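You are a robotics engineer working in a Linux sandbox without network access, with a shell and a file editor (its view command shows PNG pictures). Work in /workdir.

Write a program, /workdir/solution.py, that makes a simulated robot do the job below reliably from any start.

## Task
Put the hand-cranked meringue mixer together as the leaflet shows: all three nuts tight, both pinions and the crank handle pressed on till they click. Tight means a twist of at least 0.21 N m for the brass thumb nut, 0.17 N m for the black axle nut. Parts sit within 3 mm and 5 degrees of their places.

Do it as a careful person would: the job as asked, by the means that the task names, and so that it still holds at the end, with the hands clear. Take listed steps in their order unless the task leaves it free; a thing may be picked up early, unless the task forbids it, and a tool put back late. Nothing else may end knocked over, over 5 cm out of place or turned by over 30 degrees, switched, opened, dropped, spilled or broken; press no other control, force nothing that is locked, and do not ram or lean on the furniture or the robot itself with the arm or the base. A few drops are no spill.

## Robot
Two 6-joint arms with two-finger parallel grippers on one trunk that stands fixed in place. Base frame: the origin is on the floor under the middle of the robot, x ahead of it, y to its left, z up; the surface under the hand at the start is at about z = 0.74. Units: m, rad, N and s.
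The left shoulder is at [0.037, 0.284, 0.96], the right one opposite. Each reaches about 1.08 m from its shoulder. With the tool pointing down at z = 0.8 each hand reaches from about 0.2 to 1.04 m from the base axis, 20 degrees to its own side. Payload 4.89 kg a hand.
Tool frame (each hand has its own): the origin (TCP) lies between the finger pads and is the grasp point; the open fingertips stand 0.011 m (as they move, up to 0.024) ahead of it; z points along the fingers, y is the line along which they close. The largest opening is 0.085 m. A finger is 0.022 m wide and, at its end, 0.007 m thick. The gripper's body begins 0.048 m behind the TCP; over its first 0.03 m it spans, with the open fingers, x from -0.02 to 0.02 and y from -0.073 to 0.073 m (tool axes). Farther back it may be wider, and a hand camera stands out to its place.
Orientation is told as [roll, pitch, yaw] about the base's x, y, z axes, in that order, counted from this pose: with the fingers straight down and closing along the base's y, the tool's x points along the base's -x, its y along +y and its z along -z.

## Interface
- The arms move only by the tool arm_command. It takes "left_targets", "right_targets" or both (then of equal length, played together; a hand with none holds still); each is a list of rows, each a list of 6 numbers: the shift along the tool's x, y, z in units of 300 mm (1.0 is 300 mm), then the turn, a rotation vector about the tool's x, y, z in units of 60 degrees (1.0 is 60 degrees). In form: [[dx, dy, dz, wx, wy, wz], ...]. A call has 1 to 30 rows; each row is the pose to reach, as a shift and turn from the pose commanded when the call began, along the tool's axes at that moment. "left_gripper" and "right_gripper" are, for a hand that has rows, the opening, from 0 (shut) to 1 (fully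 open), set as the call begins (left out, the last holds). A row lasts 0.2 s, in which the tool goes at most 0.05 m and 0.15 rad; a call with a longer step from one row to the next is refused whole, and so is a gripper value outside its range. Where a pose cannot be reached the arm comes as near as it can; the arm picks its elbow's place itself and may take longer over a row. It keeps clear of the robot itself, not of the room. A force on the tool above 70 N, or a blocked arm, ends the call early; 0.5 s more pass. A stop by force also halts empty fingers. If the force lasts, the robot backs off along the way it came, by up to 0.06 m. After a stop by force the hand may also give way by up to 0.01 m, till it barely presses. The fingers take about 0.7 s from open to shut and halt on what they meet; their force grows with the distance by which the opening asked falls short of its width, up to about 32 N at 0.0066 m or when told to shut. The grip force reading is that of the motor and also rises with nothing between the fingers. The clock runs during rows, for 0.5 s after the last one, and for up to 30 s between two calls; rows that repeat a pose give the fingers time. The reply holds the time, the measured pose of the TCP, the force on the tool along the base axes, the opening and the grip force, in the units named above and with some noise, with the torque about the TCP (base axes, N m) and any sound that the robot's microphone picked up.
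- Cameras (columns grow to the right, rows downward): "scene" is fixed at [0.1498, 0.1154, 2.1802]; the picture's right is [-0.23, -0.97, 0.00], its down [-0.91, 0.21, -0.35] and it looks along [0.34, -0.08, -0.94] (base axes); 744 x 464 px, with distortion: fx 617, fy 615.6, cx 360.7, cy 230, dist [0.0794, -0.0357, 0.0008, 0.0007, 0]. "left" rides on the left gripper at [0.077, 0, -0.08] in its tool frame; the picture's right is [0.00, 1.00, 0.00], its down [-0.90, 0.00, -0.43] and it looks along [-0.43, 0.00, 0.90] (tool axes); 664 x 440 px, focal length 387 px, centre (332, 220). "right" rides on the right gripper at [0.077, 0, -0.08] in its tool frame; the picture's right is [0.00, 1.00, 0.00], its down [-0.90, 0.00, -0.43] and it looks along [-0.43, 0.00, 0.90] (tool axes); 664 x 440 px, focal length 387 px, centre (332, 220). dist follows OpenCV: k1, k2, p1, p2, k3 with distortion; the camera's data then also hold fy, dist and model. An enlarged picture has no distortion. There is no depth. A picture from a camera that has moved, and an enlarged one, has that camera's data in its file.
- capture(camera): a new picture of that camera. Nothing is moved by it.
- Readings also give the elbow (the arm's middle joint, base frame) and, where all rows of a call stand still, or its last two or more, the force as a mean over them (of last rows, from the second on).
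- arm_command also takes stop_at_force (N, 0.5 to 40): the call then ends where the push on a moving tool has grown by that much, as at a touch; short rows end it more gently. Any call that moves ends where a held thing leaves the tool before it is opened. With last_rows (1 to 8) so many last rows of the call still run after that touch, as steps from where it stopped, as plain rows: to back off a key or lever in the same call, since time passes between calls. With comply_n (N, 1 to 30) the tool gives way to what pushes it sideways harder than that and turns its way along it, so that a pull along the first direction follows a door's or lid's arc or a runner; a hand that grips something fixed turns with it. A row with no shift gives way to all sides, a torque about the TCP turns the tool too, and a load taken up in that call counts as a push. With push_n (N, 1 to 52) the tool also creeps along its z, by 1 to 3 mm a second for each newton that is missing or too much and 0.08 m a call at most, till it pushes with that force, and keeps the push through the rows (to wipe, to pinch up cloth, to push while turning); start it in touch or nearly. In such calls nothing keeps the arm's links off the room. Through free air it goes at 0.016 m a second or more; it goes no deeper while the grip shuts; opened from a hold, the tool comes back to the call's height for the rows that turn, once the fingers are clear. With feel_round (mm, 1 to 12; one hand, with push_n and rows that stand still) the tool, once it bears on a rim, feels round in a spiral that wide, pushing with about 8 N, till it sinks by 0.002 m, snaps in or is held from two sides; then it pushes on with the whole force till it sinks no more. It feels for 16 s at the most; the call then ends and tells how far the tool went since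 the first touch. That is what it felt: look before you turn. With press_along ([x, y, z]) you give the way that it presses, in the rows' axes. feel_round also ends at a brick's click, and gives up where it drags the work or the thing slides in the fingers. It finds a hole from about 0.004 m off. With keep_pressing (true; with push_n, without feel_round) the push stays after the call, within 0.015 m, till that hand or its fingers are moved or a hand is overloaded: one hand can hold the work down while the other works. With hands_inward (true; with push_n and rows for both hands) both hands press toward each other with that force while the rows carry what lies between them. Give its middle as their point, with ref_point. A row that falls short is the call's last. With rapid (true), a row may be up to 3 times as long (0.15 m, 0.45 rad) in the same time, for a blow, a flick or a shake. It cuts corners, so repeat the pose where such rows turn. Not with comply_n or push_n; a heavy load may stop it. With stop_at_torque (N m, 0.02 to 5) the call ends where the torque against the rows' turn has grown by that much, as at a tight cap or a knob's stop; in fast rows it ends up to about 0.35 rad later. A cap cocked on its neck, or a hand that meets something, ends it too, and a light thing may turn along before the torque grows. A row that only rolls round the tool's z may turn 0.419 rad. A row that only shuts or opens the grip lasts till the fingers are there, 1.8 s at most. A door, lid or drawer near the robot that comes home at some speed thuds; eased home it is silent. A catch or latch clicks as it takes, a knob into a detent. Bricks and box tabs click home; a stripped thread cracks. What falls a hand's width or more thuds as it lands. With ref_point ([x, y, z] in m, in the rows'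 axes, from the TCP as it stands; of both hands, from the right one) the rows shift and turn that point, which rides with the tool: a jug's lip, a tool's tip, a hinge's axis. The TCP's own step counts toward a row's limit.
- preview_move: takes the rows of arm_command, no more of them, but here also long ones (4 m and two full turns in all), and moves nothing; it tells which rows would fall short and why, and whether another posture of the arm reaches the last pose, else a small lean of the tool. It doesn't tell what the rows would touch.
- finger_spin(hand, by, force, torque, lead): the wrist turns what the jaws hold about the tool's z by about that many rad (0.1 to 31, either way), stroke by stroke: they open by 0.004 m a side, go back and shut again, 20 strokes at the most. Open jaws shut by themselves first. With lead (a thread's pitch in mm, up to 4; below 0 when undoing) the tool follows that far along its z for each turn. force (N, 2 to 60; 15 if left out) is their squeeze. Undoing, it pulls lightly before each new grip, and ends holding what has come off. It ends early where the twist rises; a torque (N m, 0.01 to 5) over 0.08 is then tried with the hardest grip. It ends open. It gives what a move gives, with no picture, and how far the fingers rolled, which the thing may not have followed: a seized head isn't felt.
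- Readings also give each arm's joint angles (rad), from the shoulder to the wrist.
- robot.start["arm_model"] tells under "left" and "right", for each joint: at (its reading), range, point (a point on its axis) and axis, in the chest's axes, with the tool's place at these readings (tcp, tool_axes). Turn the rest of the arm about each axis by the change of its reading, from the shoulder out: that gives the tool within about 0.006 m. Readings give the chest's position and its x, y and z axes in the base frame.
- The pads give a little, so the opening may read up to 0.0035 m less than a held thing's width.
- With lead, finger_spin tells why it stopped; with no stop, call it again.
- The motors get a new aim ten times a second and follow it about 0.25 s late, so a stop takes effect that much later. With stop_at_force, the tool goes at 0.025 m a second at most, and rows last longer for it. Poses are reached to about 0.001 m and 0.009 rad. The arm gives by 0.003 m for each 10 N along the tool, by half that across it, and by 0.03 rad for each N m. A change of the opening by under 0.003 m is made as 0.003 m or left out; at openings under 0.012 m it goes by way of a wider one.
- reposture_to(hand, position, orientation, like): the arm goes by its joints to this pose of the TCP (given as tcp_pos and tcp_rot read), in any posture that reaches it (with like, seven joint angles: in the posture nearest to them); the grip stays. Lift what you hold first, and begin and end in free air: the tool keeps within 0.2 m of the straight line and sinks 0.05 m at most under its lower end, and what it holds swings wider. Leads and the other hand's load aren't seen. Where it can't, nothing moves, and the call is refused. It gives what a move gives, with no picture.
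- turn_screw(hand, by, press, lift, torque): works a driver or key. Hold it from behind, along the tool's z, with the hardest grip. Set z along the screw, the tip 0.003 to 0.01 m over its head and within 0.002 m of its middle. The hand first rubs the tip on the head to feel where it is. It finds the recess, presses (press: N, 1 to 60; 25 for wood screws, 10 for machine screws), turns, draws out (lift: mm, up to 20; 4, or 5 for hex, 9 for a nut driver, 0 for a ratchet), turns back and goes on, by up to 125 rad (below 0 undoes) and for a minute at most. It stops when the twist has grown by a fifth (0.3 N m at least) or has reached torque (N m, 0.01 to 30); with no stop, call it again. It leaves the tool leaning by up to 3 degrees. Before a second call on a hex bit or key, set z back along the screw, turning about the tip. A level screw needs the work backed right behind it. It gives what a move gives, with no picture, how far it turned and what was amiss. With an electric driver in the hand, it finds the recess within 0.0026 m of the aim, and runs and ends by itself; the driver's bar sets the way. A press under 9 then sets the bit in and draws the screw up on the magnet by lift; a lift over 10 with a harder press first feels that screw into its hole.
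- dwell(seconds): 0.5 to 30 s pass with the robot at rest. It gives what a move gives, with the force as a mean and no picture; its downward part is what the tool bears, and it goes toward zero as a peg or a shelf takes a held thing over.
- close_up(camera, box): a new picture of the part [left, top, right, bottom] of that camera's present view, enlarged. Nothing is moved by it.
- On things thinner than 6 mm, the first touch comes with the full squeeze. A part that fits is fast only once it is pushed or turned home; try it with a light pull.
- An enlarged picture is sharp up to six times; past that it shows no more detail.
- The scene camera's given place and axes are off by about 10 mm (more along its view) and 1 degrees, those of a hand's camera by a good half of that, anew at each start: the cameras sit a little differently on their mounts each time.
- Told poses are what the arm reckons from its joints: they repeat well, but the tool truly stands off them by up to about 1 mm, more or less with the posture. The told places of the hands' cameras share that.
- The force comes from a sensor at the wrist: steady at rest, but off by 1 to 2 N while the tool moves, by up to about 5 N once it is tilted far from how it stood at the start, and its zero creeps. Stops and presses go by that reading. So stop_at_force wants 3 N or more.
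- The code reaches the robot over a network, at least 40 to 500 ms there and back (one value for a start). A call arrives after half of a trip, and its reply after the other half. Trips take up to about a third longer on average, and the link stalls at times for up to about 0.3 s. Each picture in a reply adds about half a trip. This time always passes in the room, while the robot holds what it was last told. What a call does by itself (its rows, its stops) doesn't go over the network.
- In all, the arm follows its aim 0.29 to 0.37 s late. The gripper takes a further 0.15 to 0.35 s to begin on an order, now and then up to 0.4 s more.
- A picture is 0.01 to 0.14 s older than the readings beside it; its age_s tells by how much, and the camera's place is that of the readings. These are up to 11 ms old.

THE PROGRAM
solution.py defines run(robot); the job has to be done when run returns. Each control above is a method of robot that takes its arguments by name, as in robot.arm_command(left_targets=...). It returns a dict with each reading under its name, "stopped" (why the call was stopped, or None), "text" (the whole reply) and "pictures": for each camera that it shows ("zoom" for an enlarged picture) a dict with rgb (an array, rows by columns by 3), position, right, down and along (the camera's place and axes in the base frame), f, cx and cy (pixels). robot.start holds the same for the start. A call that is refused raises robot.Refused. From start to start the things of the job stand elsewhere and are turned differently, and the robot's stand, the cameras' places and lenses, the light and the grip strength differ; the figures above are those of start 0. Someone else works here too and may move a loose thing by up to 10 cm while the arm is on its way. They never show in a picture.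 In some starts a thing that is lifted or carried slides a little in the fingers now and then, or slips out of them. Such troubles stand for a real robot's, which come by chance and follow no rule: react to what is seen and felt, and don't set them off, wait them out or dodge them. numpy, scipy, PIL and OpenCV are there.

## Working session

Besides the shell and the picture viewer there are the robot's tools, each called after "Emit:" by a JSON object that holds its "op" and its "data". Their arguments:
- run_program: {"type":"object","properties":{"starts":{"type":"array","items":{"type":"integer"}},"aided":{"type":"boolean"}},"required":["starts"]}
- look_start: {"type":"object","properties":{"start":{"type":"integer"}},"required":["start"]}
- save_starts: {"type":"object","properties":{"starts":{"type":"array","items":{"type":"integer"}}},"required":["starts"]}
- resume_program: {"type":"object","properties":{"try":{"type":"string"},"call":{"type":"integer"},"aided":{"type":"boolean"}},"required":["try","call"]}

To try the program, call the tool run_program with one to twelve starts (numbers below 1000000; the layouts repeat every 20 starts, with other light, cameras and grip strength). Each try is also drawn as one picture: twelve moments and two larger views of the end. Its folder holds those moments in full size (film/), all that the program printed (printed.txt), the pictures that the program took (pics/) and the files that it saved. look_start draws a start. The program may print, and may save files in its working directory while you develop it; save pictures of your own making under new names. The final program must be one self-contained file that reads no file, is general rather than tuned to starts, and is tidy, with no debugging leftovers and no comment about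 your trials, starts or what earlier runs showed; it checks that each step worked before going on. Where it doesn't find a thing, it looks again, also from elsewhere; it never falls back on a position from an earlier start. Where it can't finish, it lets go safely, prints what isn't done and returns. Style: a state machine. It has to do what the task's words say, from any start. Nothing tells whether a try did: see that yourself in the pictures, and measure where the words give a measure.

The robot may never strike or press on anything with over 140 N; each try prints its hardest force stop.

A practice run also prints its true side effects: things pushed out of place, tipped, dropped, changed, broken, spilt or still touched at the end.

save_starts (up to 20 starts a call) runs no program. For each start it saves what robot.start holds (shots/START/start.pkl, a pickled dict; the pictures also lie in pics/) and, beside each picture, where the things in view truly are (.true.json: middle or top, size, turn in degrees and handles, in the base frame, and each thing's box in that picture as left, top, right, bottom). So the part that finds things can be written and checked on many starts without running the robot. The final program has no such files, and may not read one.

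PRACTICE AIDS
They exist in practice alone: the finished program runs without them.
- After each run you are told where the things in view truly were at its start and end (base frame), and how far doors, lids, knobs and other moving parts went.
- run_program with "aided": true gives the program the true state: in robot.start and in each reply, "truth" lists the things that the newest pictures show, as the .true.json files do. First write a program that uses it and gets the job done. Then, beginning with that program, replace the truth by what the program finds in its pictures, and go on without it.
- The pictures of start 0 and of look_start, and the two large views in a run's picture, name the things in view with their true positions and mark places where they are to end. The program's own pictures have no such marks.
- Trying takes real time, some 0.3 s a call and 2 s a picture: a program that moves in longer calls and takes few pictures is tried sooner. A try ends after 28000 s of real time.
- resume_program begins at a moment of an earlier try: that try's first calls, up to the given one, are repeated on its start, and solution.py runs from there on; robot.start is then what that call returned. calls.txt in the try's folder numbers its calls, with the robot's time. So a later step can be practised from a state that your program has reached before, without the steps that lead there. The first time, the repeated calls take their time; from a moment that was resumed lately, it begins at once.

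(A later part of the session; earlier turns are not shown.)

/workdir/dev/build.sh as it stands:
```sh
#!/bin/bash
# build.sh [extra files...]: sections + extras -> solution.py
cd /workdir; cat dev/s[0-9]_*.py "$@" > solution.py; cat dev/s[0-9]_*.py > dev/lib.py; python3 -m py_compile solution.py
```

```bash
cd /workdir; cat dev/s8_job.py
```

```text
# ---------------------------------------------------------------- the job

@dataclass(frozen=True)
class Step:
    """A part's way onto its host (mm): it meets its guide at entry above the seat and stops at rest above it."""
    kind: str
    host: int
    seat: tuple
    entry: float
    rest: float = 0.0
    torque: float = 0.0
    lead: float = 0.0
    pressed: bool = False


# Hosts are counted as the mixer grows: the stand is 0, the first step's part 1.
STAND, BRIDGE, BEATERS, GEAR = 0, 3, (6, 7), 11
STEPS = (
    Step("ring", STAND, (0, 0, 16), 6),
    Step("bowl", STAND, (0, 0, 22), 10),
    Step("bridge", STAND, (0, 0, 102), 20),
    *(Step("thumb nut", STAND, (0, y, 110), 12, 8.2, torque=0.28, lead=1.25) for y in (-POST, POST)),
    *(Step("beater", BRIDGE, (0, y, -67.5), 75.5) for y in (SOCKET, -SOCKET)),
    *(Step("pinion", beater, (0, 0, 85), 13, 1.7, pressed=True) for beater in BEATERS),
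    Step("spacer", BRIDGE, (AXLE, 0, 8), 48),
    Step("gear", BRIDGE, (AXLE, 0, 21), 35),
    Step("washer", BRIDGE, (AXLE, 0, 44), 12),
    Step("cap nut", BRIDGE, (AXLE, 0, 47), 9, 6.6, torque=0.24, lead=1.0),
    Step("handle", GEAR, (CRANK, 0, 8), 20, 1.6, pressed=True),
)
TABLE = 0.74
HOVER = 0.045
PATIENCE = 12


def tour(hand, offset):
    """Tool poses from which one camera sees its half of the table and, aslant, the leaflet."""
    poses = []
    for yaw, lean, distance, target in ((0, -0.7, 0.42, (0.85, 0, 0.14)), (-0.9, -0.3, 0.4, (0.8, 0, 0.04)),
                                        (-1.5, 0, 0.38, (0.74, 0, 0.04)), (0, 0, 0.36, (0.78, 0, 0.04)),
                                        (0.9, -0.3, 0.38, (0.78, -0.03 * hand.side, 0.04)),
                                        (0, -0.35, 0.42, (0.82, 0, 0.06))):
        R = tool_axes(yaw * hand.side, lean)
        line = R @ CAMERA_ON_TOOL.R @ (0, -np.sin(0.1), np.cos(0.1))
        poses.append(Pose(Z * TABLE + target - line * distance - R @ CAMERA_ON_TOOL.p, R))
    for x, y in ((0.76, 0.34), (0.63, 0.18), (0.5, 0.36), (0.37, 0.2)):
        poses.append(Pose((x, y * hand.side, TABLE + 0.3), tool_axes()))
    return [Pose(pose.p + offset[:3], turn(Z * offset[3]) @ pose.R) for pose in poses]


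class State(Enum):
    SURVEY = auto()
    FIND = auto()
    PICK = auto()
    CARRY = auto()
    SEAT = auto()
    SET_DOWN = auto()
    CHECK = auto()
    TIGHTEN = auto()
    PRESS = auto()
    ADVANCE = auto()
    RECOVER = auto()
    GIVE_UP = auto()
    PARK = auto()
    END = auto()


class Job:
    """The state machine: each state is the method of its name, and returns the next state."""

    def __init__(self, robot):
        readings = dict(robot.start)
        self.hands = [Hand(robot, name, readings) for name in ("left", "right")]
        self.hand, self.bench = self.hands[0], Bench(TABLE)
        self.done, self.troubles, self.trouble, self.surveys = 0, 0, None, 0
        self.part, self.grasp = None, None
        self.random = np.random.default_rng(0)

    def run(self):
        state = State.SURVEY
        while state is not State.END:
            try:
                state = getattr(self, state.name.lower())()
            except Trouble as trouble:
                self.trouble, self.troubles = trouble, self.troubles + 1
                state = State.RECOVER if self.troubles <= PATIENCE else State.GIVE_UP

    # ------------------------------------------------------------ what the states share

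    @property
    def step(self):
        return STEPS[self.done]

    @property
    def host(self):
        return self.bench.mixer[self.step.host]

    @property
    def placed(self):
        return len(self.bench.mixer) > self.done + 1

    def seat_pose(self, above=0.0):
        """The present step's seat, or a pose so many mm above it."""
        pose = self.host.pose
        return Pose(pose(np.array(self.step.seat) * MM) + Z * above * MM, standing(pose).R)

    def obstacles(self, without=None):
        return Obstacles(self.hand, [t for t in self.bench.things if t is not without], self.bench.table)

    def use(self, hand):
        """Changes to a hand; the other one gets out of its way."""
        if hand is not self.hand:
            self.travel(parking(self.hand))
            self.hand = hand

    def travel(self, goal, gently=False):
        """Goes round what is known to a pose; gently, it feels its way along the last leg."""
        hand = self.hand
        legs = self.obstacles().route(goal, hand.load, 0.03 if hand.load else 0.04)
        last = legs.pop() + [goal] if gently else []
        reply = hand.play(sum(legs, []) + [goal] * (0 if gently else 1))
        if last and not (reply and reply["stopped"]):
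            reply = hand.play(last, stop_at_force=7)
        self.check_load()
        if reply["stopped"]:
            raise Lost(f"the {hand.name} hand was stopped on its way: {reply['stopped']}")
        if norm(hand.pose.p - goal.p) > 0.008:
            raise Trouble(f"the {hand.name} hand did not get to {goal.p.round(3)}")

    def check_load(self):
        hand = self.hand
        if hand.load and hand.opening < max(0.4 * GRIPS[hand.load.kind].width - 1, 0.7) * MM:
            kind, hand.load = hand.load.kind, None
            raise Lost(f"the {kind} slipped out of the fingers")

    def sight(self, point=None, radius=1.0):
        return Sight(self.hand.look(point, radius), self.hand.tone)

    def screens(self, sights, point, radius, without):
        eyes = [sight.view.camera.p for sight in sights]
        return self.bench.screens(eyes, point, radius, [without]) + [self.hand.carried] * bool(self.hand.load)

    def look_again(self, thing, spring, point=None, radius=None):
        """A new fit of a thing that should be where it is thought to be."""
        point = thing.heart if point is None else point
        radius = radius or thing.shape.paint_reach + 0.008
        sight = self.sight(point, radius)
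        return refit(thing.kind, thing.pose, sight, self.screens([sight], point, 1.5 * radius, thing), spring)

    def look_at_load(self):
        """Measures how the part lies in the fingers."""
        hand, part = self.hand, self.hand.carried
        sight = self.sight(part.heart, part.shape.paint_reach + 0.006)
        tool = sight.view.tool
        fit = fit_in_hand(part.kind, tool @ hand.load.pose, sight)
        if not fit.likely:
            raise Askew(f"cannot make out how the {part.kind} lies in the fingers")
        hand.load.pose = tool.inv @ fit.pose

    def look_at_host(self):
        """Measures where the part's guide is; the stand and the bridge tell where the whole mixer is."""
        host, guide = self.host, self.seat_pose(min(self.step.entry, 20)).p
        kind, pose = host.kind, host.pose
        loose = {"beater": (0.02, 0.02, 0.01), "gear": (0.01, 0.01, 0.2)}.get(kind, (0.002, 0.002, 0.03))
        spring = stiffness((0.003, 0.003, 0.0005), loose, lever=host.heart - pose.p)
        fit = self.look_again(host, spring, guide, max(0.045, 1.4 * SHAPES[self.step.kind].paint_reach))
        if not fit.likely:
            raise Lost(f"the {kind} is not where it was")
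        if kind in ("stand", "bridge"):
            self.bench.move_mixer(pose, fit.pose)
        else:
            host.pose = fit.pose

    def look_at_crank(self):
        """Finds the crank pin, which may have gone round with the gear."""
        gear = self.bench.mixer[GEAR]
        sight = self.sight(gear.heart, 0.05)
        screens = self.screens([sight], gear.heart, 0.06, gear)
        spring = stiffness(0.001, (0.01, 0.01, 0.1))
        fits = [refit("gear", pose, sight, screens, spring) for pose in (gear.pose, turned_to_pin(gear.pose, [sight]))]
        gear.pose = max(fits, key=lambda fit: fit.support).pose

    def sits(self, pose, above, shift=2.5, tilt=0.13):
        """Whether a part at this pose is on its seat, or at most so many mm above it."""
        shape, seat = SHAPES[self.step.kind], self.seat_pose()
        off = (pose(shape.heart) - seat(shape.heart)) / MM
        turned = self.step.kind == "bridge" and angle_between(pose.R[:, 0], seat.R[:, 0]) > tilt
        return norm(off[:2]) < shift and -shift < off[2] < above + shift and pose.axis[2] > np.cos(tilt) and not turned

    def let_go(self):
        """Opens the fingers and draws them back, clear of the part."""
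        hand, part = self.hand, self.hand.carried
        hand.grip(release_opening(part.kind))
        hand.load, self.part = None, Thing(part.kind, part.shape, part.pose, 1 * MM)
        self.bench.loose.append(self.part)
        self.withdraw(self.part)

    def withdraw(self, thing):
        hand = self.hand
        behind = -hand.pose.inv(thing.points)[:, 2].min() if thing.kind != "bridge" else 0.0
        hand.shift(-hand.pose.axis * max(HOVER, behind + fingertip(hand.opening) + 0.012), step=0.012)

    def come_down_on(self, thing, tip, opening):
        """Brings the upright tool down over a part of the mixer till the fingertips are at this point."""
        obstacles = self.obstacles(thing)
        tools = [Pose(tip + Z * fingertip(opening), tool_axes(yaw)) for yaw in np.arange(-4, 5) * np.pi / 8]
        tool = min(tools, key=lambda t: obstacles.crowding(t, opening) + 3 * yaw_cost(t.R))
        self.hand.grip(opening)
        self.travel(tool.shifted(Z * 0.025), gently=True)
        self.hand.move(tool.shifted(Z * 0.02))
        return tool

    # ------------------------------------------------------------ the states

    def survey(self):
        """Looks the whole table over with both cameras, which the first round also calibrates."""
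        carrier = self.hand
        offset = self.random.uniform(-1, 1, 4) * (0.04, 0.06, 0.02, 0.4) * bool(self.surveys)
        self.surveys += 1
        if self.surveys == 1:
            self.hand = self.hands[1]
        views, features = [], []
        for hand in sorted(self.hands, key=lambda h: h is not carrier):
            self.use(hand)
            if not hand.load:
                hand.grip(FULL_OPENING)
            taken = []
            for pose in tour(hand, offset):
                if self.obstacles().can_reach(pose, hand.load):
                    self.travel(pose)
                    taken.append((hand.look(), hand.carried))
            if self.bench.leaflet is None:
                hand.mount, points = calibrate([view for view, _ in taken])
                hand.tone = table_tone([view for view, _ in taken[-4:]])
                features.append(points)
            views += [(hand, view, load) for view, load in taken]
        if features:
            self.bench.leaflet = find_leaflet(np.concatenate(features), TABLE)
        sights = []
        for hand, view, load in views:
            view.mount = hand.mount
            sights.append(Sight(view, hand.tone, [self.bench.leaflet] + [load] * bool(load)))
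        waiting = STEPS[len(self.bench.mixer[1:]) + bool(carrier.load):]
        self.bench.take_stock(sights, [step.kind for step in waiting])
        if carrier.load:
            self.use(carrier)
        return self.resume()

    def resume(self):
        if self.hand.load:
            return State.CARRY
        if not self.placed:
            return State.FIND
        return State.TIGHTEN if self.step.torque else State.PRESS if self.step.pressed else State.ADVANCE

    def find(self):
        """Looks closely at the next part and its neighbours from two sides, and chooses a grasp."""
        bench, kind = self.bench, self.step.kind
        parts = sorted((t for t in bench.loose if t.kind == kind), key=lambda t: (t is not self.part, -t.pose.axis[2]))
        if not parts:
            raise Lost(f"no {kind} is to be seen")
        part = self.part = parts[-1] if self.troubles % 3 == 2 else parts[0]
        side = part.heart[1] - bench.mixer[STAND].pose.p[1] + 0.06 * self.hand.side
        hands = sorted(self.hands, key=lambda hand: -hand.side * side)
        hand, poses = next(((h, p) for h in hands if (p := lookouts(bench, h, part))), (None, None))
        if hand is None:
            raise Lost(f"there is no place to see the {kind} from")
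        self.use(hand)
        hand.grip(FULL_OPENING)
        sights = {thing: [] for thing in (*bench.neighbours(part), part)}
        for pose in poses:
            self.travel(pose)
            for thing in sights:
                sights[thing].append(self.sight(thing.heart, thing.shape.paint_reach + 0.014))
        for thing, pair in sights.items():
            screens = self.screens(pair, thing.heart, thing.shape.paint_reach, thing)
            fit = recognise(thing.kind, thing.pose, pair, screens)
            if fit and fit.sound:
                thing.pose, thing.margin = fit.pose, 0.8 * MM
            elif thing is part:
                bench.refuted.append((kind, part.heart))
                raise Lost(f"the {kind} is not where it was")
        if GRIPS[kind].reversible and part.pose.axis[2] < 0:
            part.pose = part.pose @ Pose(Z * part.shape.height, turn(X * np.pi))
        if self.sits(part.pose, self.step.rest):
            return self.accept(part.pose)
        return self.choose_grasp(sorted(hands, key=lambda h: h is not hand))

    def choose_grasp(self, hands):
        plans, step = [], self.step
        for hand in hands:
            spots = self.bench.free_spots(hand, self.part)
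            cost, grasp = plan_grasp(self.bench, hand, self.part, self.seat_pose(step.rest + 1.5), step.entry * MM, spots,
                                     lambda: self.random.uniform(0, 0.4 * self.troubles))
            plans.append((cost + 1.5 * len(plans), hand, grasp))
            if cost < 3:
                break
        cost, hand, self.grasp = min(plans, key=lambda plan: plan[0])
        if cost == np.inf:
            raise Lost(f"there is no room to grasp the {step.kind}")
        self.use(hand)
        return State.PICK

    def pick(self):
        """Looks once more from just above the part, takes it and lifts it clear."""
        hand, part, grasp = self.hand, self.part, self.grasp
        back = -grasp.tool.axis * HOVER
        hand.grip(grasp.opening)
        self.travel(grasp.tool.shifted(back), gently=True)
        fit = self.look_again(part, stiffness(0.002, (0.03, 0.03, 0.03), lever=part.heart - part.pose.p))
        moved = fit.pose(part.shape.heart) - part.heart
        if not fit.likely or norm(moved) > 5 * MM:
            raise Trouble(f"the {part.kind} has moved")
        tool = grasp.tool.shifted(moved * (1, 1, 0))
        hand.move(tool.shifted(back * 0.9), rest=1)
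        reply = hand.move(tool, step=0.005, stop_at_force=5)
        short = float((tool.p - hand.pose.p) @ tool.axis)
        if short > 3 * MM:
            raise Trouble(f"the fingers met something on their way to the {part.kind}")
        if reply["stopped"]:
            hand.shift(-tool.axis * 0.7 * MM, rest=1)
        held = hand.pose.inv @ tool @ grasp.held
        hand.grip(0)
        if not -5.5 < hand.opening / MM - GRIPS[part.kind].width < 4.5:
            hand.grip(grasp.opening)
            raise Trouble(f"the fingers did not shut on the {part.kind} as they should")
        hand.load = Thing(part.kind, part.shape, Pose(held.p + Y * (grasp.held.p - held.p), held.R))
        self.bench.loose.remove(part)
        hand.shift(Z * (0.05 if part.kind == "beater" else 0.03), step=0.008, rest=3)
        self.check_load()
        self.look_at_load()
        return State.CARRY

    def carry(self):
        """Brings the part over its seat and lines it up by what the camera shows of both."""
        hand, step = self.hand, self.step
        cost, tool = onto_seat(self.obstacles(), hand.load, self.seat_pose(step.rest + 1.5), step.entry * MM)
        if cost == np.inf:
            return State.SET_DOWN
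        self.travel(tool.shifted(Z * (step.entry - step.rest + 11) * MM), gently=True)
        for _ in range(5):
            self.look_at_load()
            self.look_at_host()
            tool = lined_up(hand.pose, hand.load, self.seat_pose(step.entry + 12))
            if norm((tool.p - hand.pose.p)[:2]) < 1.5 * MM and norm(rotvec(tool.R @ hand.pose.R.T)) < 0.025:
                return State.SEAT
            if onto_seat(self.obstacles(), hand.load, self.seat_pose(step.rest + 1.5), step.entry * MM)[0] == np.inf:
                return State.SET_DOWN
            self.travel(tool)
        raise Trouble(f"the {step.kind} does not line up with its seat")

    def seat(self):
        """Lowers the part till it bears, feeling for the way in where it catches, and lets go."""
        hand, step = self.hand, self.step
        hand.snaps = 0
        hand.move(lined_up(hand.pose, hand.load, self.seat_pose(step.entry + 4)), step=0.004)
        hand.move(lined_up(hand.pose, hand.load, self.seat_pose(step.entry + 3)))
        slack = min(2.5, 0.55 * (step.entry - step.rest))
        for force, feel in ((4, 0), (7, 0), (6, 3), (9, 0), (6, 5)):
            if feel:
                down = [float(v) for v in -Z @ hand.pose.R]
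                hand.play([hand.pose] * 2, push_n=9, feel_round=feel, press_along=down)
            height = (hand.carried.pose.p - self.seat_pose(step.rest).p)[2]
            hand.shift(-Z * (height + 3 * MM), step=0.003, stop_at_force=force)
            self.check_load()
            height = (hand.carried.pose.p - self.seat_pose(step.rest).p)[2]
            if height < slack * MM:
                self.let_go()
                return State.CHECK
        raise Trouble(f"the {step.kind} sticks {height / MM:.0f} mm above its seat")

    def set_down(self):
        """Stands the part on a bare place of the table, to take it anew."""
        hand = self.hand
        spots = self.bench.free_spots(hand, hand.load)
        tool = onto_table(self.obstacles(), hand.load, spots)[1]
        if tool is None:
            raise Trouble(f"there is no room to set the {hand.load.kind} down")
        self.travel(tool.shifted(Z * 0.03), gently=True)
        if not isinstance(self.trouble, Askew):
            self.look_at_load()
        self.trouble = None
        hand.move(resting(hand.pose.R, hand.load, hand.carried.heart, self.bench.table + 0.008), step=0.01)
        hand.shift(-Z * 0.025, step=0.002, stop_at_force=4)
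        self.let_go()
        return State.FIND

    def check(self):
        """Looks whether the part has stayed on its seat; in doubt, it is looked at from two sides."""
        part, step = self.part, self.step
        part.pose = Pose(self.seat_pose(step.rest).p, standing(part.pose).R)
        fit = self.look_again(part, stiffness((0.001, 0.001, 0.003), (0.05, 0.05, 0.1), lever=part.heart - part.pose.p))
        return self.accept(fit.pose) if fit.sound and self.sits(fit.pose, step.rest) else State.FIND

    def accept(self, pose):
        """Counts the part as one of the mixer's."""
        part, seat = self.part, self.seat_pose(self.step.rest)
        part.pose, part.margin = Pose(seat.p, seat.R if part.kind == "bridge" else standing(pose).R), 0.5 * MM
        self.bench.loose.remove(part)
        self.bench.mixer.append(part)
        return self.resume()

    def tighten(self):
        """Spins the nut down till the twist is reached, and looks whether it is down."""
        hand, step, nut = self.hand, self.step, self.bench.mixer[-1]
        opening = release_opening(step.kind)
        tool = self.come_down_on(nut, nut.pose.p + Z * (4 * MM + fingertip(opening - 0.011) - fingertip(opening)), opening)
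        if hand.move(tool, step=0.004, stop_at_force=5)["stopped"]:
            raise Lost(f"the fingers met something on their way to the {step.kind}")
        for _ in range(6):
            reply = hand.call("finger_spin", hand=hand.name, by=25, force=15, torque=step.torque, lead=step.lead)
            if reply["stopped"]:
                break
        self.withdraw(nut)
        height = self.measure_height(nut)
        if "torque asked" not in (reply["stopped"] or "") or height > 1.5 * MM:
            raise Trouble(f"the {step.kind} is not tight")
        return State.ADVANCE

    def press(self):
        """Presses the part on with the fingertips, harder and harder till it clicks."""
        hand, part = self.hand, self.bench.mixer[-1]
        if not hand.snaps:
            tool = self.come_down_on(part, part.pose(Z * part.shape.height), 0.011 if part.kind == "pinion" else 0.0)
            if not hand.move(tool.shifted(-Z * 0.005), step=0.003, stop_at_force=4)["stopped"]:
                hand.shift(-Z * 0.003, step=0.002, stop_at_force=4)
            for force in (12, 20, 28, 36, 44, 52):
                if not hand.snaps:
                    hand.play([hand.pose] * 8, push_n=force)
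            hand.shift(Z * 0.012, step=0.004, rest=0)
            hand.grip(0.04)
            self.withdraw(part)
        if self.measure_height(part) > 2 * MM or not hand.snaps:
            raise Trouble(f"the {part.kind} has not clicked on")
        return State.ADVANCE

    def measure_height(self, part):
        """How far the part that was placed last is above its seat; if it has gone, it counts as loose again."""
        self.look_at_host()
        part.pose = Pose(self.seat_pose().p, part.pose.R)
        fit = self.look_again(part, stiffness((0.0004, 0.0004, 0.005), (0.02, 0.02, 0.3)))
        if not fit.likely:
            self.bench.loose.append(self.bench.mixer.pop())
            raise Trouble(f"the {part.kind} is not to be seen on its seat")
        part.pose = Pose([*part.pose.p[:2], max(fit.pose.p[2], part.pose.p[2])], standing(fit.pose).R)
        return part.pose.p[2] - self.seat_pose().p[2]

    def advance(self):
        if self.step.kind == "cap nut":
            self.look_at_crank()
        self.done, self.troubles, self.part = self.done + 1, 0, None
        return State.FIND if self.done < len(STEPS) else State.PARK

    def recover(self):
        """Backs out into free air and takes the step up again."""
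        print(f"Trying again: {self.trouble}.")
        self.back_out()
        if isinstance(self.trouble, Lost) or not self.bench.mixer:
            return State.SURVEY
        if self.hand.load and (isinstance(self.trouble, Askew) or self.troubles % 3 == 0):
            return State.SET_DOWN
        return self.resume()

    def back_out(self):
        hand = self.hand
        if not hand.load and hand.pose.p[2] < self.bench.table + 0.25:
            hand.shift(-hand.pose.axis * HOVER, step=0.01, rest=0)
        top = max([t.points[:, 2].max() for t in self.bench.mixer], default=self.bench.table)
        lowest = hand.carried.points[:, 2].min() if hand.load else hand.pose.p[2] - 0.03
        if lowest < top + 0.02:
            hand.shift(Z * (top + 0.02 - lowest), step=0.01)

    def give_up(self):
        """Sets down what is held and tells what is left."""
        print(f"Giving up: {self.trouble}.")
        print("Not done: " + ", ".join(step.kind for step in STEPS[self.done:]) + ".")
        for action in (self.back_out, self.set_down):
            if self.hand.load or action == self.back_out:
                with suppress(Trouble):
                    action()
        return State.PARK

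    def park(self):
        for self.hand in sorted(self.hands, key=lambda hand: hand is not self.hand):
            with suppress(Trouble):
                self.travel(parking(self.hand))
        if self.done == len(STEPS):
            print("The mixer is assembled.")
        return State.END


def run(robot):
    Job(robot).run()
```

```bash
cd /workdir; cat dev/dbg.py dev/trace.py dev/st.py dev/ov.py dev/t_w.py; cat build.sh; ls runs; ls runs/011_start50 | head -30
```

```text
import pickle, time
np.set_printoptions(precision=4, suppress=True, linewidth=200)
def dump(name, obj):
    pickle.dump(obj, open(name + '.pkl', 'wb'))
def brief(h, r=None, tag=''):
    r = r or h.readings
    extra = [l for l in r["text"].split("\n") if not l.startswith(("left_", "right_", "chest", "clock", "left joints", "right joints", "stops so", "stopped in"))]
    print(f"{tag} t={h.readings['clock']} p={h.pose.p} rot={h.read('tcp_rot')} F={h.force} T={h.read('ft_torque')} o={h.opening} g={h.read('gripper_force')} stop={(r["stopped"] or "")[:110]} {extra}")
_LOG = []
def print(*a):
    if not _LOG: _LOG.append(open('log.txt', 'w'))
    _LOG[0].write(' '.join(str(x) for x in a) + '\n'); _LOG[0].flush()


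# ======================================================= dev trace
import builtins, os, traceback
_N = [0]
def _f(v): return np.round(np.asarray(v) * 1000, 1).tolist()
def _overlay(tag, view, kind, pose, screens=()):
    _N[0] += 1
    im = np.clip(view.rgb * 1.3, 0, 255).astype(np.uint8).copy()
    e = Evidence(view, None, screens).edges(SHAPES[kind], pose)
    for q, o in zip(view.project(pose(e[0])), e[3]):
        cv2.circle(im, (int(round(q[0] * 16)), int(round(q[1] * 16))), 18, (0, 255, 0) if o else (255, 0, 255), -1, cv2.LINE_AA, 4)
    name = f'o{_N[0]:03d}_{tag}_{kind.replace(" ", "")}'
    cv2.imwrite(name + '.jpg', im[::-1, ::-1, ::-1], [cv2.IMWRITE_JPEG_QUALITY, 80])
    return name
def _pk(view): return dict(rgb=cv2.imencode('.png', view.rgb)[1], f=view.f, centre=view.centre, tool=(view.tool.p, view.tool.R), mount=(view.mount.p, view.mount.R), opening=view.opening)
def _ts(things): return [(t.kind, t.pose.p, t.pose.R) for t in things]
def _delta(kind, a, b): return f'd={_f(b(SHAPES[kind].heart) - a(SHAPES[kind].heart))} r={np.degrees(rotvec(b.R @ a.R.T)).round(1).tolist()}'
_JOB = []
_refit = refit
def refit(kind, pose, sight, screens, spring):
    fit = _refit(kind, pose, sight, screens, spring)
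    n = _overlay('ref', sight.view, kind, fit.pose, screens)
    dump(n, dict(kind=kind, pose=(pose.p, pose.R), fit=(fit.pose.p, fit.pose.R), views=[_pk(sight.view)], screens=_ts(screens), spring=spring, tone=_JOB[0].hand.tone))
    print(f'    {n} s={fit.support:.2f} c={fit.colour:.2f} n={fit.count} {_delta(kind, pose, fit.pose)}')
    return fit
_inhand = fit_in_hand
def fit_in_hand(kind, pose, sight):
    fit = _inhand(kind, pose, sight); t = sight.view.tool.inv
    n = _overlay('hand', sight.view, kind, fit.pose)
    dump(n, dict(kind=kind, pose=(pose.p, pose.R), fit=(fit.pose.p, fit.pose.R), views=[_pk(sight.view)], screens=[], tone=_JOB[0].hand.tone))
    print(f'    {n} s={fit.support:.2f} c={fit.colour:.2f} n={fit.count} {_delta(kind, t @ pose, t @ fit.pose)} heart={_f((t @ fit.pose)(SHAPES[kind].heart))} pitch={np.degrees(pitch_of(t @ fit.pose)):.1f} o={sight.view.opening}')
    return fit
_recognise = recognise
def recognise(kind, guess, sights, screens=(), polish=2):
    fit = _recognise(kind, guess, sights, screens, polish)
    if polish == 2:
        n = [_overlay('find', s.view, kind, fit.pose if fit else guess, screens) for s in sights][0]
        dump(n, dict(kind=kind, pose=(guess.p, guess.R), fit=fit and (fit.pose.p, fit.pose.R), views=[_pk(s.view) for s in sights], screens=_ts(screens), tone=_JOB[0].hand.tone))
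        print(f'    {n} ' + (f's={fit.support:.2f} c={fit.colour:.2f} n={fit.count} at={_f(fit.pose(SHAPES[kind].middle))} tilt={np.degrees(angle_between(fit.pose.axis, Z)):.0f} {_delta(kind, guess, fit.pose).split(" r=")[0]}' if fit else 'None'))
    return fit
_call = Hand.call
_CALLS = [0]
def _traced_call(self, control, **a):
    _CALLS[0] += 1
    r = _call(self, control, **a)
    extra = [l for l in r['text'].split('\n') if l.startswith(('heard', 'fingers rolled', 'strokes', 'felt', 'feel'))]
    opts = {k: v for k, v in a.items() if k in ('stop_at_force', 'push_n', 'feel_round')}
    if r.get('stopped') or extra or 'push_n' in a or a.get('stop_at_force', 7) != 7:
        print(f"    #{_CALLS[0]} {control} {opts} p={_f(self.pose.p)} F={self.read('contact_force').tolist()} o={self.opening} {(r.get('stopped') or '')[:70]} {extra or ''}" + (f" load={_f(self.carried.pose.p - _JOB[0].seat_pose(_JOB[0].step.rest).p)}" if self.load and _JOB[0].bench.mixer else ''))
        if 'feel_round' in a: print('      ', [l for l in r['text'].split('\n') if not l.startswith(('left', 'right', 'chest', 'clock'))])
    return r
Hand.call = _traced_call
_TROUBLES = []
def _wrap(name):
    inner = getattr(Job, name)
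    def outer(self):
        _JOB[:] = [self]; t0 = time.process_time()
        print(f"[{self.hand.readings['clock']:.0f}s #{_CALLS[0]}] {name.upper()} {STEPS[min(self.done, 13)].kind} ({self.done}) {self.hand.name}")
        if name == 'find':
            dump(f'state{_CALLS[0]:04d}', _state(self))
        try:
            out = inner(self)
        except Trouble as t:
            print('  !!', type(t).__name__, t); _TROUBLES.append(f'{self.done}:{name}: {str(t)[:60]}'); raise
        if name == 'survey':
            print('    table', self.bench.table, 'stand', _f(self.bench.mixer[0].pose.p), round(np.degrees(heading(self.bench.mixer[0].pose.R[:, 0])), 1), [(t.kind, _f(t.heart)[:2]) for t in self.bench.loose])
        if name == 'find' and out is State.PICK:
            g = self.grasp; print(f'    grasp {self.hand.name} pitch={np.degrees(g.style[0]):.0f} lean={np.degrees(angle_between(g.tool.axis, -Z)):.0f} yaw={np.degrees(heading(np.cross(g.tool.R[:, 1], Z))):.0f} h={_f(g.style[1:3])} o={g.opening} cpu={time.process_time() - t0:.0f}')
        return out
    setattr(Job, name, outer)
def _state(J):
    B = J.bench; L = B.leaflet
    return dict(done=J.done, hand=J.hand.name, table=B.table, bare=B.bare, leaflet=(L.shape.solids[0].loop, L.shape.height, L.pose.p, L.pose.R),
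                groups={g: [(t.kind, t.pose.p, t.pose.R, t.margin) for t in getattr(B, g)] for g in ('fittings', 'mixer', 'loose')},
                hands=[(h.mount.p, h.mount.R, h.bias, h.tone) for h in J.hands])
def _restore(J, d):
    B = J.bench; J.done, J.surveys, B.table, B.bare = d['done'], 1, d['table'], d['bare']
    loop, h, p, R = d['leaflet']; B.leaflet = Thing('leaflet', Shape(Prism(loop / MM, 0, h / MM, spacing=8), spacing=8), Pose(p, R))
    for g, L in d['groups'].items(): setattr(B, g, [Thing(k, SHAPES[k], Pose(p, R), m) for k, p, R, m in L])
    for hand, (p, R, bias, tone) in zip(J.hands, d['hands']):
        hand.mount, hand.bias, hand.tone = Pose(p, R), bias, tone
        if hand.name == d['hand']: J.hand = hand
for _s in State:
    if _s is not State.END: _wrap(_s.name.lower())
def run(robot):
    t0 = time.time(); J = Job(robot)
    try:
        J.run()
    except Exception:
        builtins.print(traceback.format_exc()[-900:])
    builtins.print(f'done {J.done}/14 real {time.time() - t0:.0f}s cpu {time.process_time():.0f}s', _TROUBLES[:8], len(_TROUBLES))
from col import *
import time
src=open('/workdir/dev/trace.py').read()
exec(src[src.index('def _restore'):src.index('for _s in State')])
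class Fake:
    class Refused(Exception): pass
def job(run,n):
    d=glob.glob(f'/workdir/runs/{run}')[-1]; s=int(d.split('start')[1])%20
    r=Fake(); r.start=pickle.load(open(f'/workdir/shots/{s}/start.pkl','rb')); J=Job(r); _restore(J,pickle.load(open(f'{d}/state{n:04d}.pkl','rb')))
    for h in J.hands: put(h,parking(h))
    return J
def put(h,p,o=None):
    h.readings[h.name+'_tcp_pos']=p.p-h.bias; h.readings[h.name+'_tcp_rot']=Rotation.from_matrix(p.R@TOOL_DOWN).as_euler('xyz')
    if o is not None: h.readings[h.name+'_opening']=o
def shot(run,n):
    d=pickle.load(open(glob.glob(f'/workdir/runs/{run}/o{n:03d}_*.pkl')[-1],'rb')); V=[]
    for v in d['views']:
        w=View.__new__(View); w.tool=Pose(*v['tool']); w.mount=Pose(*v['mount']); w.rgb=cv2.imdecode(v['rgb'],1); w.opening=v['opening']; w.f=v['f']; w.centre=v['centre']; w.size=np.array(w.rgb.shape[1::-1]); V.append(Sight(w,d['tone']))
    d['S']=V; d['pose']=Pose(*d['pose']); d['fit']=d['fit'] and Pose(*d['fit']); d['screens']=[Thing(k,SHAPES[k],Pose(p,R)) for k,p,R in d['screens']]
    return d
import sys,glob,cv2,numpy as np
fs=[]
for a in sys.argv[1:]:
    r,ns=a.split(':'); d=glob.glob(f'/workdir/runs/{r}')[-1]
    for n in ns.split(','): fs+=glob.glob(f'{d}/o{int(n):03d}_*.jpg') if n.isdigit() else glob.glob(f'{d}/{n}')
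ims=[]
for f in fs:
    im=cv2.imread(f); im=cv2.resize(im,(498,330),interpolation=cv2.INTER_AREA); cv2.putText(im,f.split('/runs/')[1][4:-4],(4,16),0,.5,(0,255,255),1); ims.append(im)
c=3 if len(ims)>4 or len(ims)==3 else 2
while len(ims)%c: ims.append(np.zeros_like(ims[0]))
cv2.imwrite('/workdir/v/a.png',np.vstack([np.hstack(ims[i:i+c]) for i in range(0,len(ims),c)]))

import builtins
def run(robot):
    rd=dict(robot.start)
    if 'pictures' not in rd or 'right' not in rd.get('pictures',{}):
        robot.start['pictures']={n:robot.capture(camera=n)['pictures'][n] for n in ('left','right')}
    if 'arm_model' not in robot.start: robot.start['arm_model']=pickle.load(open('/workdir/shots/10/start.pkl','rb'))['arm_model']
    h=Hand(robot,'right',rd)
    def snap(tag):
        v=h.look(h.pose(Z*0.022),0.025); cv2.imwrite(f'o{tag}.jpg',v.rgb[::-1,::-1,::-1])
        builtins.print(tag,h.read('tcp_pos'),h.read('tcp_rot'),h.opening,h.read('contact_force'),h.read('gripper_force'))
    snap('001_a'); h.grip(0); snap('002_b'); h.grip(0.036); snap('003_c')
002_start0
003_start0
004_start0
005_start19
006_start19
007_start19
008_start20
008_start21
008_start22
008_start23
009_start24
009_start25
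009_start26
009_start27
009_start29
009_start30
009_start32
009_start33
009_start34
009_start35
009_start36
009_start37
010_start28
010_start31
010_start39
010_start50
011_start50
calls.txt
film
film.png
o001_a.jpg
o002_b.jpg
o003_c.jpg
pics
printed.txt
solution.pycat: build.sh: No such file or directory
```

```bash
cd /workdir; cat dev/build.sh; ls; python3 dev/ov.py 011_start50:1,2,3; cat runs/011_start50/printed.txt; grep -n "washer" runs/010_start50/log.txt | head -30; grep -n -A14 "FIND washer" runs/010_start31/log.txt | head -40
```

```text
#!/bin/bash
# build.sh [extra files...]: sections + extras -> solution.py
cd /workdir; cat dev/s[0-9]_*.py "$@" > solution.py; cat dev/s[0-9]_*.py > dev/lib.py; python3 -m py_compile solution.py
__pycache__
dev
pics
runs
shots
solution.py
start0
v
001_a [ 0.645  -0.3783  0.7828] [-0.004 -0.014 -0.005] 0.0364 [ 1.1  1.1 -0.1] 0.1
002_b [ 0.645  -0.3778  0.785 ] [-0.004 -0.014 -0.005] 0.0 [-0.2  2.8  6.3] 32.2
003_c [ 0.645  -0.3778  0.7853] [-0.005 -0.014 -0.005] 0.036 [1.4 0.8 0.3] 0.1
2:    table 0.7392513780570609 stand [555.2, -120.6, 739.3] -0.1 [('bridge', [668.5, 124.0]), ('bowl', [502.2, 274.3]), ('ring', [528.4, 108.5]), ('gear', [505.4, -546.1]), ('beater', [715.1, -409.8]), ('beater', [731.6, -285.4]), ('handle', [371.4, -405.8]), ('thumb nut', [494.5, -330.7]), ('thumb nut', [591.4, -282.4]), ('pinion', [556.6, -430.9]), ('pinion', [568.6, -330.2]), ('cap nut', [608.1, -474.3]), ('spacer', [584.7, -379.1]), ('washer', [645.7, -378.7])]
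213:[1066s #364] FIND washer (11) right
214:    o094_find_washer s=0.90 c=0.75 n=285 at=[645.5, -378.6, 759.1] tilt=1 d=[-0.1, 0.0, -0.4]
216:[1076s #369] PICK washer (11) right
217:    o096_ref_washer s=0.93 c=0.75 n=142 d=[-0.3, 0.2, 0.6] r=[-0.0, 0.2, -0.0]
219:  !! Trouble the fingers did not shut on the washer as they should
220:[1092s #376] RECOVER washer (11) right
221:Trying again: the fingers did not shut on the washer as they should.
222:[1098s #378] FIND washer (11) right
223:    o097_find_washer s=0.88 c=0.76 n=284 at=[645.9, -388.0, 759.5] tilt=179 d=[0.4, -9.4, 0.4]
225:[1106s #383] PICK washer (11) right
226:    o099_ref_washer s=0.91 c=0.77 n=141 d=[-0.2, 0.1, 0.4] r=[0.1, 0.1, 0.0]
228:  !! Trouble the fingers did not shut on the washer as they should
229:[1123s #390] RECOVER washer (11) right
230:Trying again: the fingers did not shut on the washer as they should.
231:[1128s #392] FIND washer (11) right
232:    o100_find_washer s=0.69 c=0.75 n=285 at=[644.5, -395.4, 759.7] tilt=1 d=[-1.4, -7.4, 0.2]
234:[1136s #397] PICK washer (11) right
235:    o102_ref_washer s=0.92 c=0.75 n=142 d=[-0.5, 0.4, 0.4] r=[-0.2, -0.7, 0.0]
237:  !! Trouble the fingers did not shut on the washer as they should
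238:[1152s #404] RECOVER washer (11) right
239:Trying again: the fingers did not shut on the washer as they should.
240:[1158s #406] FIND washer (11) right
241:    o103_find_washer s=0.87 c=0.76 n=285 at=[640.1, -402.2, 759.5] tilt=179 d=[-4.4, -6.7, -0.2]
243:[1165s #411] PICK washer (11) right
244:    o105_ref_washer s=0.94 c=0.75 n=141 d=[-0.4, 0.2, 0.3] r=[0.2, 0.1, 0.0]
246:  !! Trouble the fingers did not shut on the washer as they should
247:[1181s #418] RECOVER washer (11) right
248:Trying again: the fingers did not shut on the washer as they should.
249:[1186s #420] FIND washer (11) right
198:[1009s #349] FIND washer (11) right
199-    o090_find_washer s=0.86 c=0.72 n=285 at=[645.4, -264.7, 758.9] tilt=0 d=[0.1, 0.2, 0.1]
200-    grasp right pitch=0 lean=0 yaw=0 h=[1.5, 2.7] o=0.036000000000000004 cpu=1
201-[1018s #354] PICK washer (11) right
202-    o092_ref_washer s=0.94 c=0.73 n=140 d=[-0.3, -0.4, 0.4] r=[0.0, 0.2, 0.0]
203-    #359 arm_command {'stop_at_force': 5} p=[645.2, -264.6, 780.7] F=[1.2, 0.2, -0.4] o=0.0359  
204-    o093_hand_washer s=0.94 c=0.64 n=114 d=[-0.2, 0.1, -1.2] r=[-0.3, -0.4, -0.0] heart=[0.1, 0.1, 20.5] pitch=0.1 o=0.0219
205-[1034s #362] CARRY washer (11) right
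206-    o094_hand_washer s=0.93 c=0.61 n=114 d=[0.2, -0.0, -0.2] r=[-0.1, 0.2, -0.0] heart=[0.3, 0.1, 20.3] pitch=-0.0 o=0.0219
207-    o095_ref_bridge s=0.73 c=0.92 n=92 d=[-0.4, 0.1, -0.1] r=[-0.0, -0.0, -0.0]
208-[1041s #366] SEAT washer (11) right
209-    #369 arm_command {'stop_at_force': 4} p=[619.8, -13.1, 908.4] F=[0.8, 0.3, 0.0] o=0.0219 stopped in row 7 (right hand): the force on the tool changed by as muc  load=[0.5, -0.4, 1.0]
210-[1050s #371] CHECK washer (11) right
211-    o096_ref_washer s=0.95 c=0.67 n=120 d=[0.4, 0.4, 0.7] r=[0.0, -0.1, -0.0]
212-[1050s #372] ADVANCE washer (11) right
```

View /workdir/v/a.png

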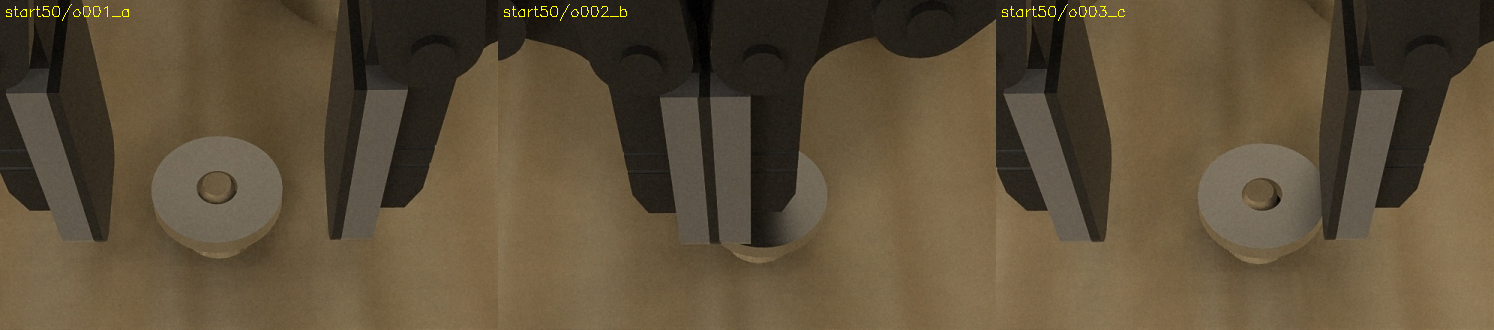

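```bash
cd /workdir; sed -n 213,228p runs/010_start50/log.txt | cut -c1-250; sed -n 368,378p runs/010_start50/calls.txt | cut -c1-250; tail -8 runs/011_start50/calls.txt | cut -c1-300; grep -h "stop_at_force': 5" runs/010_start*/log.txt | cut -c1-150 | head -70
```

```text
[1066s #364] FIND washer (11) right
    o094_find_washer s=0.90 c=0.75 n=285 at=[645.5, -378.6, 759.1] tilt=1 d=[-0.1, 0.0, -0.4]
    grasp right pitch=0 lean=1 yaw=-0 h=[1.5, 2.7] o=0.036000000000000004 cpu=1
[1076s #369] PICK washer (11) right
    o096_ref_washer s=0.93 c=0.75 n=142 d=[-0.3, 0.2, 0.6] r=[-0.0, 0.2, -0.0]
    #374 arm_command {'stop_at_force': 5} p=[645.6, -378.5, 780.3] F=[1.1, 1.1, -0.1] o=0.0364  
  !! Trouble the fingers did not shut on the washer as they should
[1092s #376] RECOVER washer (11) right
Trying again: the fingers did not shut on the washer as they should.
[1098s #378] FIND washer (11) right
    o097_find_washer s=0.88 c=0.76 n=284 at=[645.9, -388.0, 759.5] tilt=179 d=[0.4, -9.4, 0.4]
    grasp right pitch=0 lean=1 yaw=-15 h=[1.5, 2.7] o=0.036000000000000004 cpu=1
[1106s #383] PICK washer (11) right
    o099_ref_washer s=0.91 c=0.77 n=141 d=[-0.2, 0.1, 0.4] r=[0.1, 0.1, 0.0]
    #388 arm_command {'stop_at_force': 5} p=[645.4, -388.1, 780.6] F=[1.3, 1.6, 0.4] o=0.0364  
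  !! Trouble the fingers did not shut on the washer as they should
368 1076.2 s arm_command
369 1076.3 s close_up
370 1079.1 s arm_command
371 1084.2 s arm_command
372 1084.3 s close_up
373 1085.6 s arm_command
374 1088.6 s arm_command
375 1090.2 s arm_command
376 1092.2 s arm_command
377 1093.9 s arm_command
378 1097.7 s arm_command
374 1088.6 s arm_command
375 1088.7 s capture
376 1088.8 s capture
377 1089.0 s close_up
378 1090.6 s arm_command
379 1090.7 s close_up
380 1093.2 s arm_command
381 1093.2 s close_up
    #55 arm_command {'stop_at_force': 5} p=[561.8, 207.2, 783.0] F=[0.5, 0.0, 0.3] o=0.0232  
    #79 arm_command {'stop_at_force': 5} p=[468.8, 393.9, 831.2] F=[1.0, -0.5, -0.3] o=0.018  
    #106 arm_command {'stop_at_force': 5} p=[670.8, 254.9, 784.1] F=[0.3, -0.3, 0.3] o=0.0232  
    #130 arm_command {'stop_at_force': 5} p=[468.9, -215.9, 776.7] F=[0.1, -0.6, 1.2] o=0.0432  
    #150 arm_command {'stop_at_force': 5} p=[563.4, -110.8, 887.0] F=[-0.2, 0.0, 1.5] o=0.04  
    #166 arm_command {'stop_at_force': 5} p=[476.7, -285.4, 777.0] F=[0.0, -0.3, 0.7] o=0.0432  
    #186 arm_command {'stop_at_force': 5} p=[564.2, 61.1, 886.4] F=[0.3, -0.2, 1.4] o=0.04  
    #202 arm_command {'stop_at_force': 5} p=[693.2, -214.7, 861.4] F=[0.3, -0.9, 1.0] o=0.022  
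    #225 arm_command {'stop_at_force': 5} p=[692.7, -300.6, 861.5] F=[0.5, -0.9, 0.6] o=0.022  
    #248 arm_command {'stop_at_force': 5} p=[726.2, -144.4, 768.9] F=[0.0, -0.3, 0.9] o=0.0372  
    #285 arm_command {'stop_at_force': 5} p=[586.2, -250.8, 777.9] F=[0.3, -0.5, 0.0] o=0.0368  
    #322 arm_command {'stop_at_force': 5} p=[657.9, -115.9, 769.3] F=[0.0, -0.5, 0.4] o=0.0356  
    #346 arm_command {'stop_at_force': 5} p=[515.3, -455.7, 780.6] F=[0.1, -1.1, 1.6] o=0.0384  
    #369 arm_command {'stop_at_force': 5} p=[622.6, -269.5, 780.9] F=[0.0, -0.9, 1.7] o=0.0364  
    #392 arm_command {'stop_at_force': 5} p=[529.6, -336.8, 776.5] F=[0.3, -0.5, 0.6] o=0.0392  
    #409 arm_command {'stop_at_force': 5} p=[608.7, -25.7, 923.7] F=[-0.1, -0.6, 1.1] o=0.0368  
    #427 arm_command {'stop_at_force': 5} p=[780.9, -388.2, 769.9] F=[0.1, -1.1, 0.9] o=0.0372  
    #447 arm_command {'stop_at_force': 5} p=[379.9, -139.0, 800.1] F=[0.1, -0.6, 1.4] o=0.0364  
    #467 arm_command {'stop_at_force': 5} p=[381.1, -141.4, 800.1] F=[0.0, -0.6, 1.5] o=0.0368  
    #529 arm_command {'stop_at_force': 5} p=[331.4, -138.7, 772.4] F=[-0.5, -0.3, 0.9] o=0.0364  
    #549 arm_command {'stop_at_force': 5} p=[359.4, -216.0, 772.3] F=[-1.0, 0.0, 0.2] o=0.0304  
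    #56 arm_command {'stop_at_force': 5} p=[535.3, 147.0, 781.3] F=[0.6, -0.5, 0.6] o=0.0235  
    #79 arm_command {'stop_at_force': 5} p=[530.0, 417.4, 830.3] F=[0.0, -0.2, -0.2] o=0.0184  
    #103 arm_command {'stop_at_force': 5} p=[668.5, 270.9, 783.6] F=[-0.1, 0.1, -0.7] o=0.0232  
    #129 arm_command {'stop_at_force': 5} p=[662.9, -219.0, 776.1] F=[1.0, 0.3, 0.2] o=0.0432  
    #149 arm_command {'stop_at_force': 5} p=[568.4, -95.0, 884.8] F=[1.3, 0.0, -0.1] o=0.04  
    #165 arm_command {'stop_at_force': 5} p=[485.4, -288.8, 777.1] F=[1.2, -0.5, -0.4] o=0.0432  
    #182 arm_command {'stop_at_force': 5} p=[579.5, 76.8, 885.2] F=[0.9, 0.3, 0.1] o=0.04  
    #198 arm_command {'stop_at_force': 5} p=[547.9, -325.8, 860.5] F=[0.5, 0.4, 0.2] o=0.0219  
    #221 arm_command {'stop_at_force': 5} p=[739.7, -132.7, 852.0] F=[0.8, -0.1, -0.2] o=0.0224  
    #244 arm_command {'stop_at_force': 5} p=[551.0, -264.3, 777.6] F=[1.6, -0.3, -0.4] o=0.0367  
    #278 arm_command {'stop_at_force': 5} p=[644.6, -306.8, 776.3] F=[0.8, -0.8, -0.4] o=0.0375  
    #313 arm_command {'stop_at_force': 5} p=[675.1, -123.5, 769.1] F=[1.0, 0.2, -0.6] o=0.0348  
    #336 arm_command {'stop_at_force': 5} p=[560.0, -457.0, 780.0] F=[1.8, -0.4, -1.8] o=0.0375  
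    #359 arm_command {'stop_at_force': 5} p=[645.2, -264.6, 780.7] F=[1.2, 0.2, -0.4] o=0.0359  
    #382 arm_command {'stop_at_force': 5} p=[685.4, -431.7, 774.7] F=[1.1, -0.3, -0.9] o=0.0389  
    #399 arm_command {'stop_at_force': 5} p=[618.7, -12.1, 922.8] F=[1.5, -1.0, -0.8] o=0.0359  
    #416 arm_command {'stop_at_force': 5} p=[586.8, -340.3, 779.7] F=[2.4, -0.1, -0.9] o=0.0365  
    #55 arm_command {'stop_at_force': 5} p=[594.6, 264.0, 781.0] F=[0.4, 0.3, 0.2] o=0.0231  
    #79 arm_command {'stop_at_force': 5} p=[520.9, 358.7, 831.5] F=[0.5, -0.1, 0.2] o=0.0178  
    #135 arm_command {'stop_at_force': 5} p=[538.5, 373.3, 830.3] F=[-0.2, -0.2, 0.5] o=0.0178  
    #159 arm_command {'stop_at_force': 5} p=[713.4, 296.9, 783.5] F=[-0.6, -0.3, 0.2] o=0.0224  
    #184 arm_command {'stop_at_force': 5} p=[565.6, -214.6, 777.4] F=[0.5, -0.4, 0.2] o=0.043  
    #204 arm_command {'stop_at_force': 5} p=[607.6, -58.2, 885.2] F=[0.3, 0.5, 0.2] o=0.0399  
    #222 arm_command {'stop_at_force': 5} p=[701.3, -164.0, 776.9] F=[0.4, 0.0, 0.4] o=0.0427  
    #243 arm_command {'stop_at_force': 5} p=[616.3, 114.8, 886.0] F=[0.5, 0.1, 0.3] o=0.0399  
    #259 arm_command {'stop_at_force': 5} p=[765.9, -160.5, 861.2] F=[0.1, 0.0, 0.6] o=0.022  
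    #282 arm_command {'stop_at_force': 5} p=[570.0, -275.4, 862.4] F=[0.2, 0.1, 0.0] o=0.0224  
    #305 arm_command {'stop_at_force': 5} p=[676.3, -252.4, 776.8] F=[0.6, -0.1, -0.1] o=0.0367  
    #340 arm_command {'stop_at_force': 5} p=[621.0, -116.3, 779.2] F=[0.9, 0.4, 0.4] o=0.0367  
    #419 arm_command {'stop_at_force': 5} p=[751.9, -88.7, 767.9] F=[0.6, 0.1, 0.0] o=0.0347  
    #517 arm_command {'stop_at_force': 5} p=[445.4, -232.8, 767.6] F=[0.3, -0.1, 0.0] o=0.0353  
    #541 arm_command {'stop_at_force': 5} p=[615.8, -367.0, 782.2] F=[0.8, 0.3, 0.1] o=0.0385  
    #649 arm_command {'stop_at_force': 5} p=[695.6, -214.6, 781.2] F=[0.7, 0.3, 0.5] o=0.0357  
    #672 arm_command {'stop_at_force': 5} p=[813.5, -365.2, 777.9] F=[1.0, 0.4, -0.5] o=0.0392  
    #689 arm_command {'stop_at_force': 5} p=[657.0, 26.2, 923.4] F=[0.7, 0.5, 0.1] o=0.0367  
    #707 arm_command {'stop_at_force': 5} p=[701.6, -361.1, 781.2] F=[0.7, 0.0, 0.1] o=0.0367  
    #56 arm_command {'stop_at_force': 5} p=[528.6, 63.3, 781.9] F=[-0.1, 0.3, 0.1] o=0.0232  
    #79 arm_command {'stop_at_force': 5} p=[502.9, 334.3, 830.3] F=[-0.5, -0.1, -0.1] o=0.018  
    #106 arm_command {'stop_at_force': 5} p=[669.0, 125.9, 783.0] F=[-0.3, 0.4, 0.2] o=0.0232  
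    #133 arm_command {'stop_at_force': 5} p=[590.6, -282.4, 776.9] F=[0.5, 0.6, 0.3] o=0.0432  
    #153 arm_command {'stop_at_force': 5} p=[554.9, -206.6, 884.6] F=[0.4, 0.8, 0.3] o=0.04  
    #169 arm_command {'stop_at_force': 5} p=[493.3, -330.3, 776.5] F=[0.4, 0.5, 0.5] o=0.0432  
    #189 arm_command {'stop_at_force': 5} p=[556.9, -34.7, 885.3] F=[-0.2, 0.6, 0.7] o=0.04  
    #205 arm_command {'stop_at_force': 5} p=[730.6, -284.9, 860.6] F=[1.1, 1.3, 0.6] o=0.022  
    #228 arm_command {'stop_at_force': 5} p=[714.9, -409.0, 861.0] F=[0.7, 0.5, 0.3] o=0.0216  
    #252 arm_command {'stop_at_force': 5} p=[556.3, -430.5, 776.4] F=[1.0, 1.2, 0.4] o=0.0372  
    #287 arm_command {'stop_at_force': 5} p=[568.3, -329.7, 776.4] F=[0.9, 0.8, 0.2] o=0.0372  
    #325 arm_command {'stop_at_force': 5} p=[584.0, -379.4, 778.1] F=[0.8, 1.5, 0.0] o=0.0348  
    #348 arm_command {'stop_at_force': 5} p=[505.1, -546.1, 783.2] F=[1.2, 1.1, -0.2] o=0.038  
```

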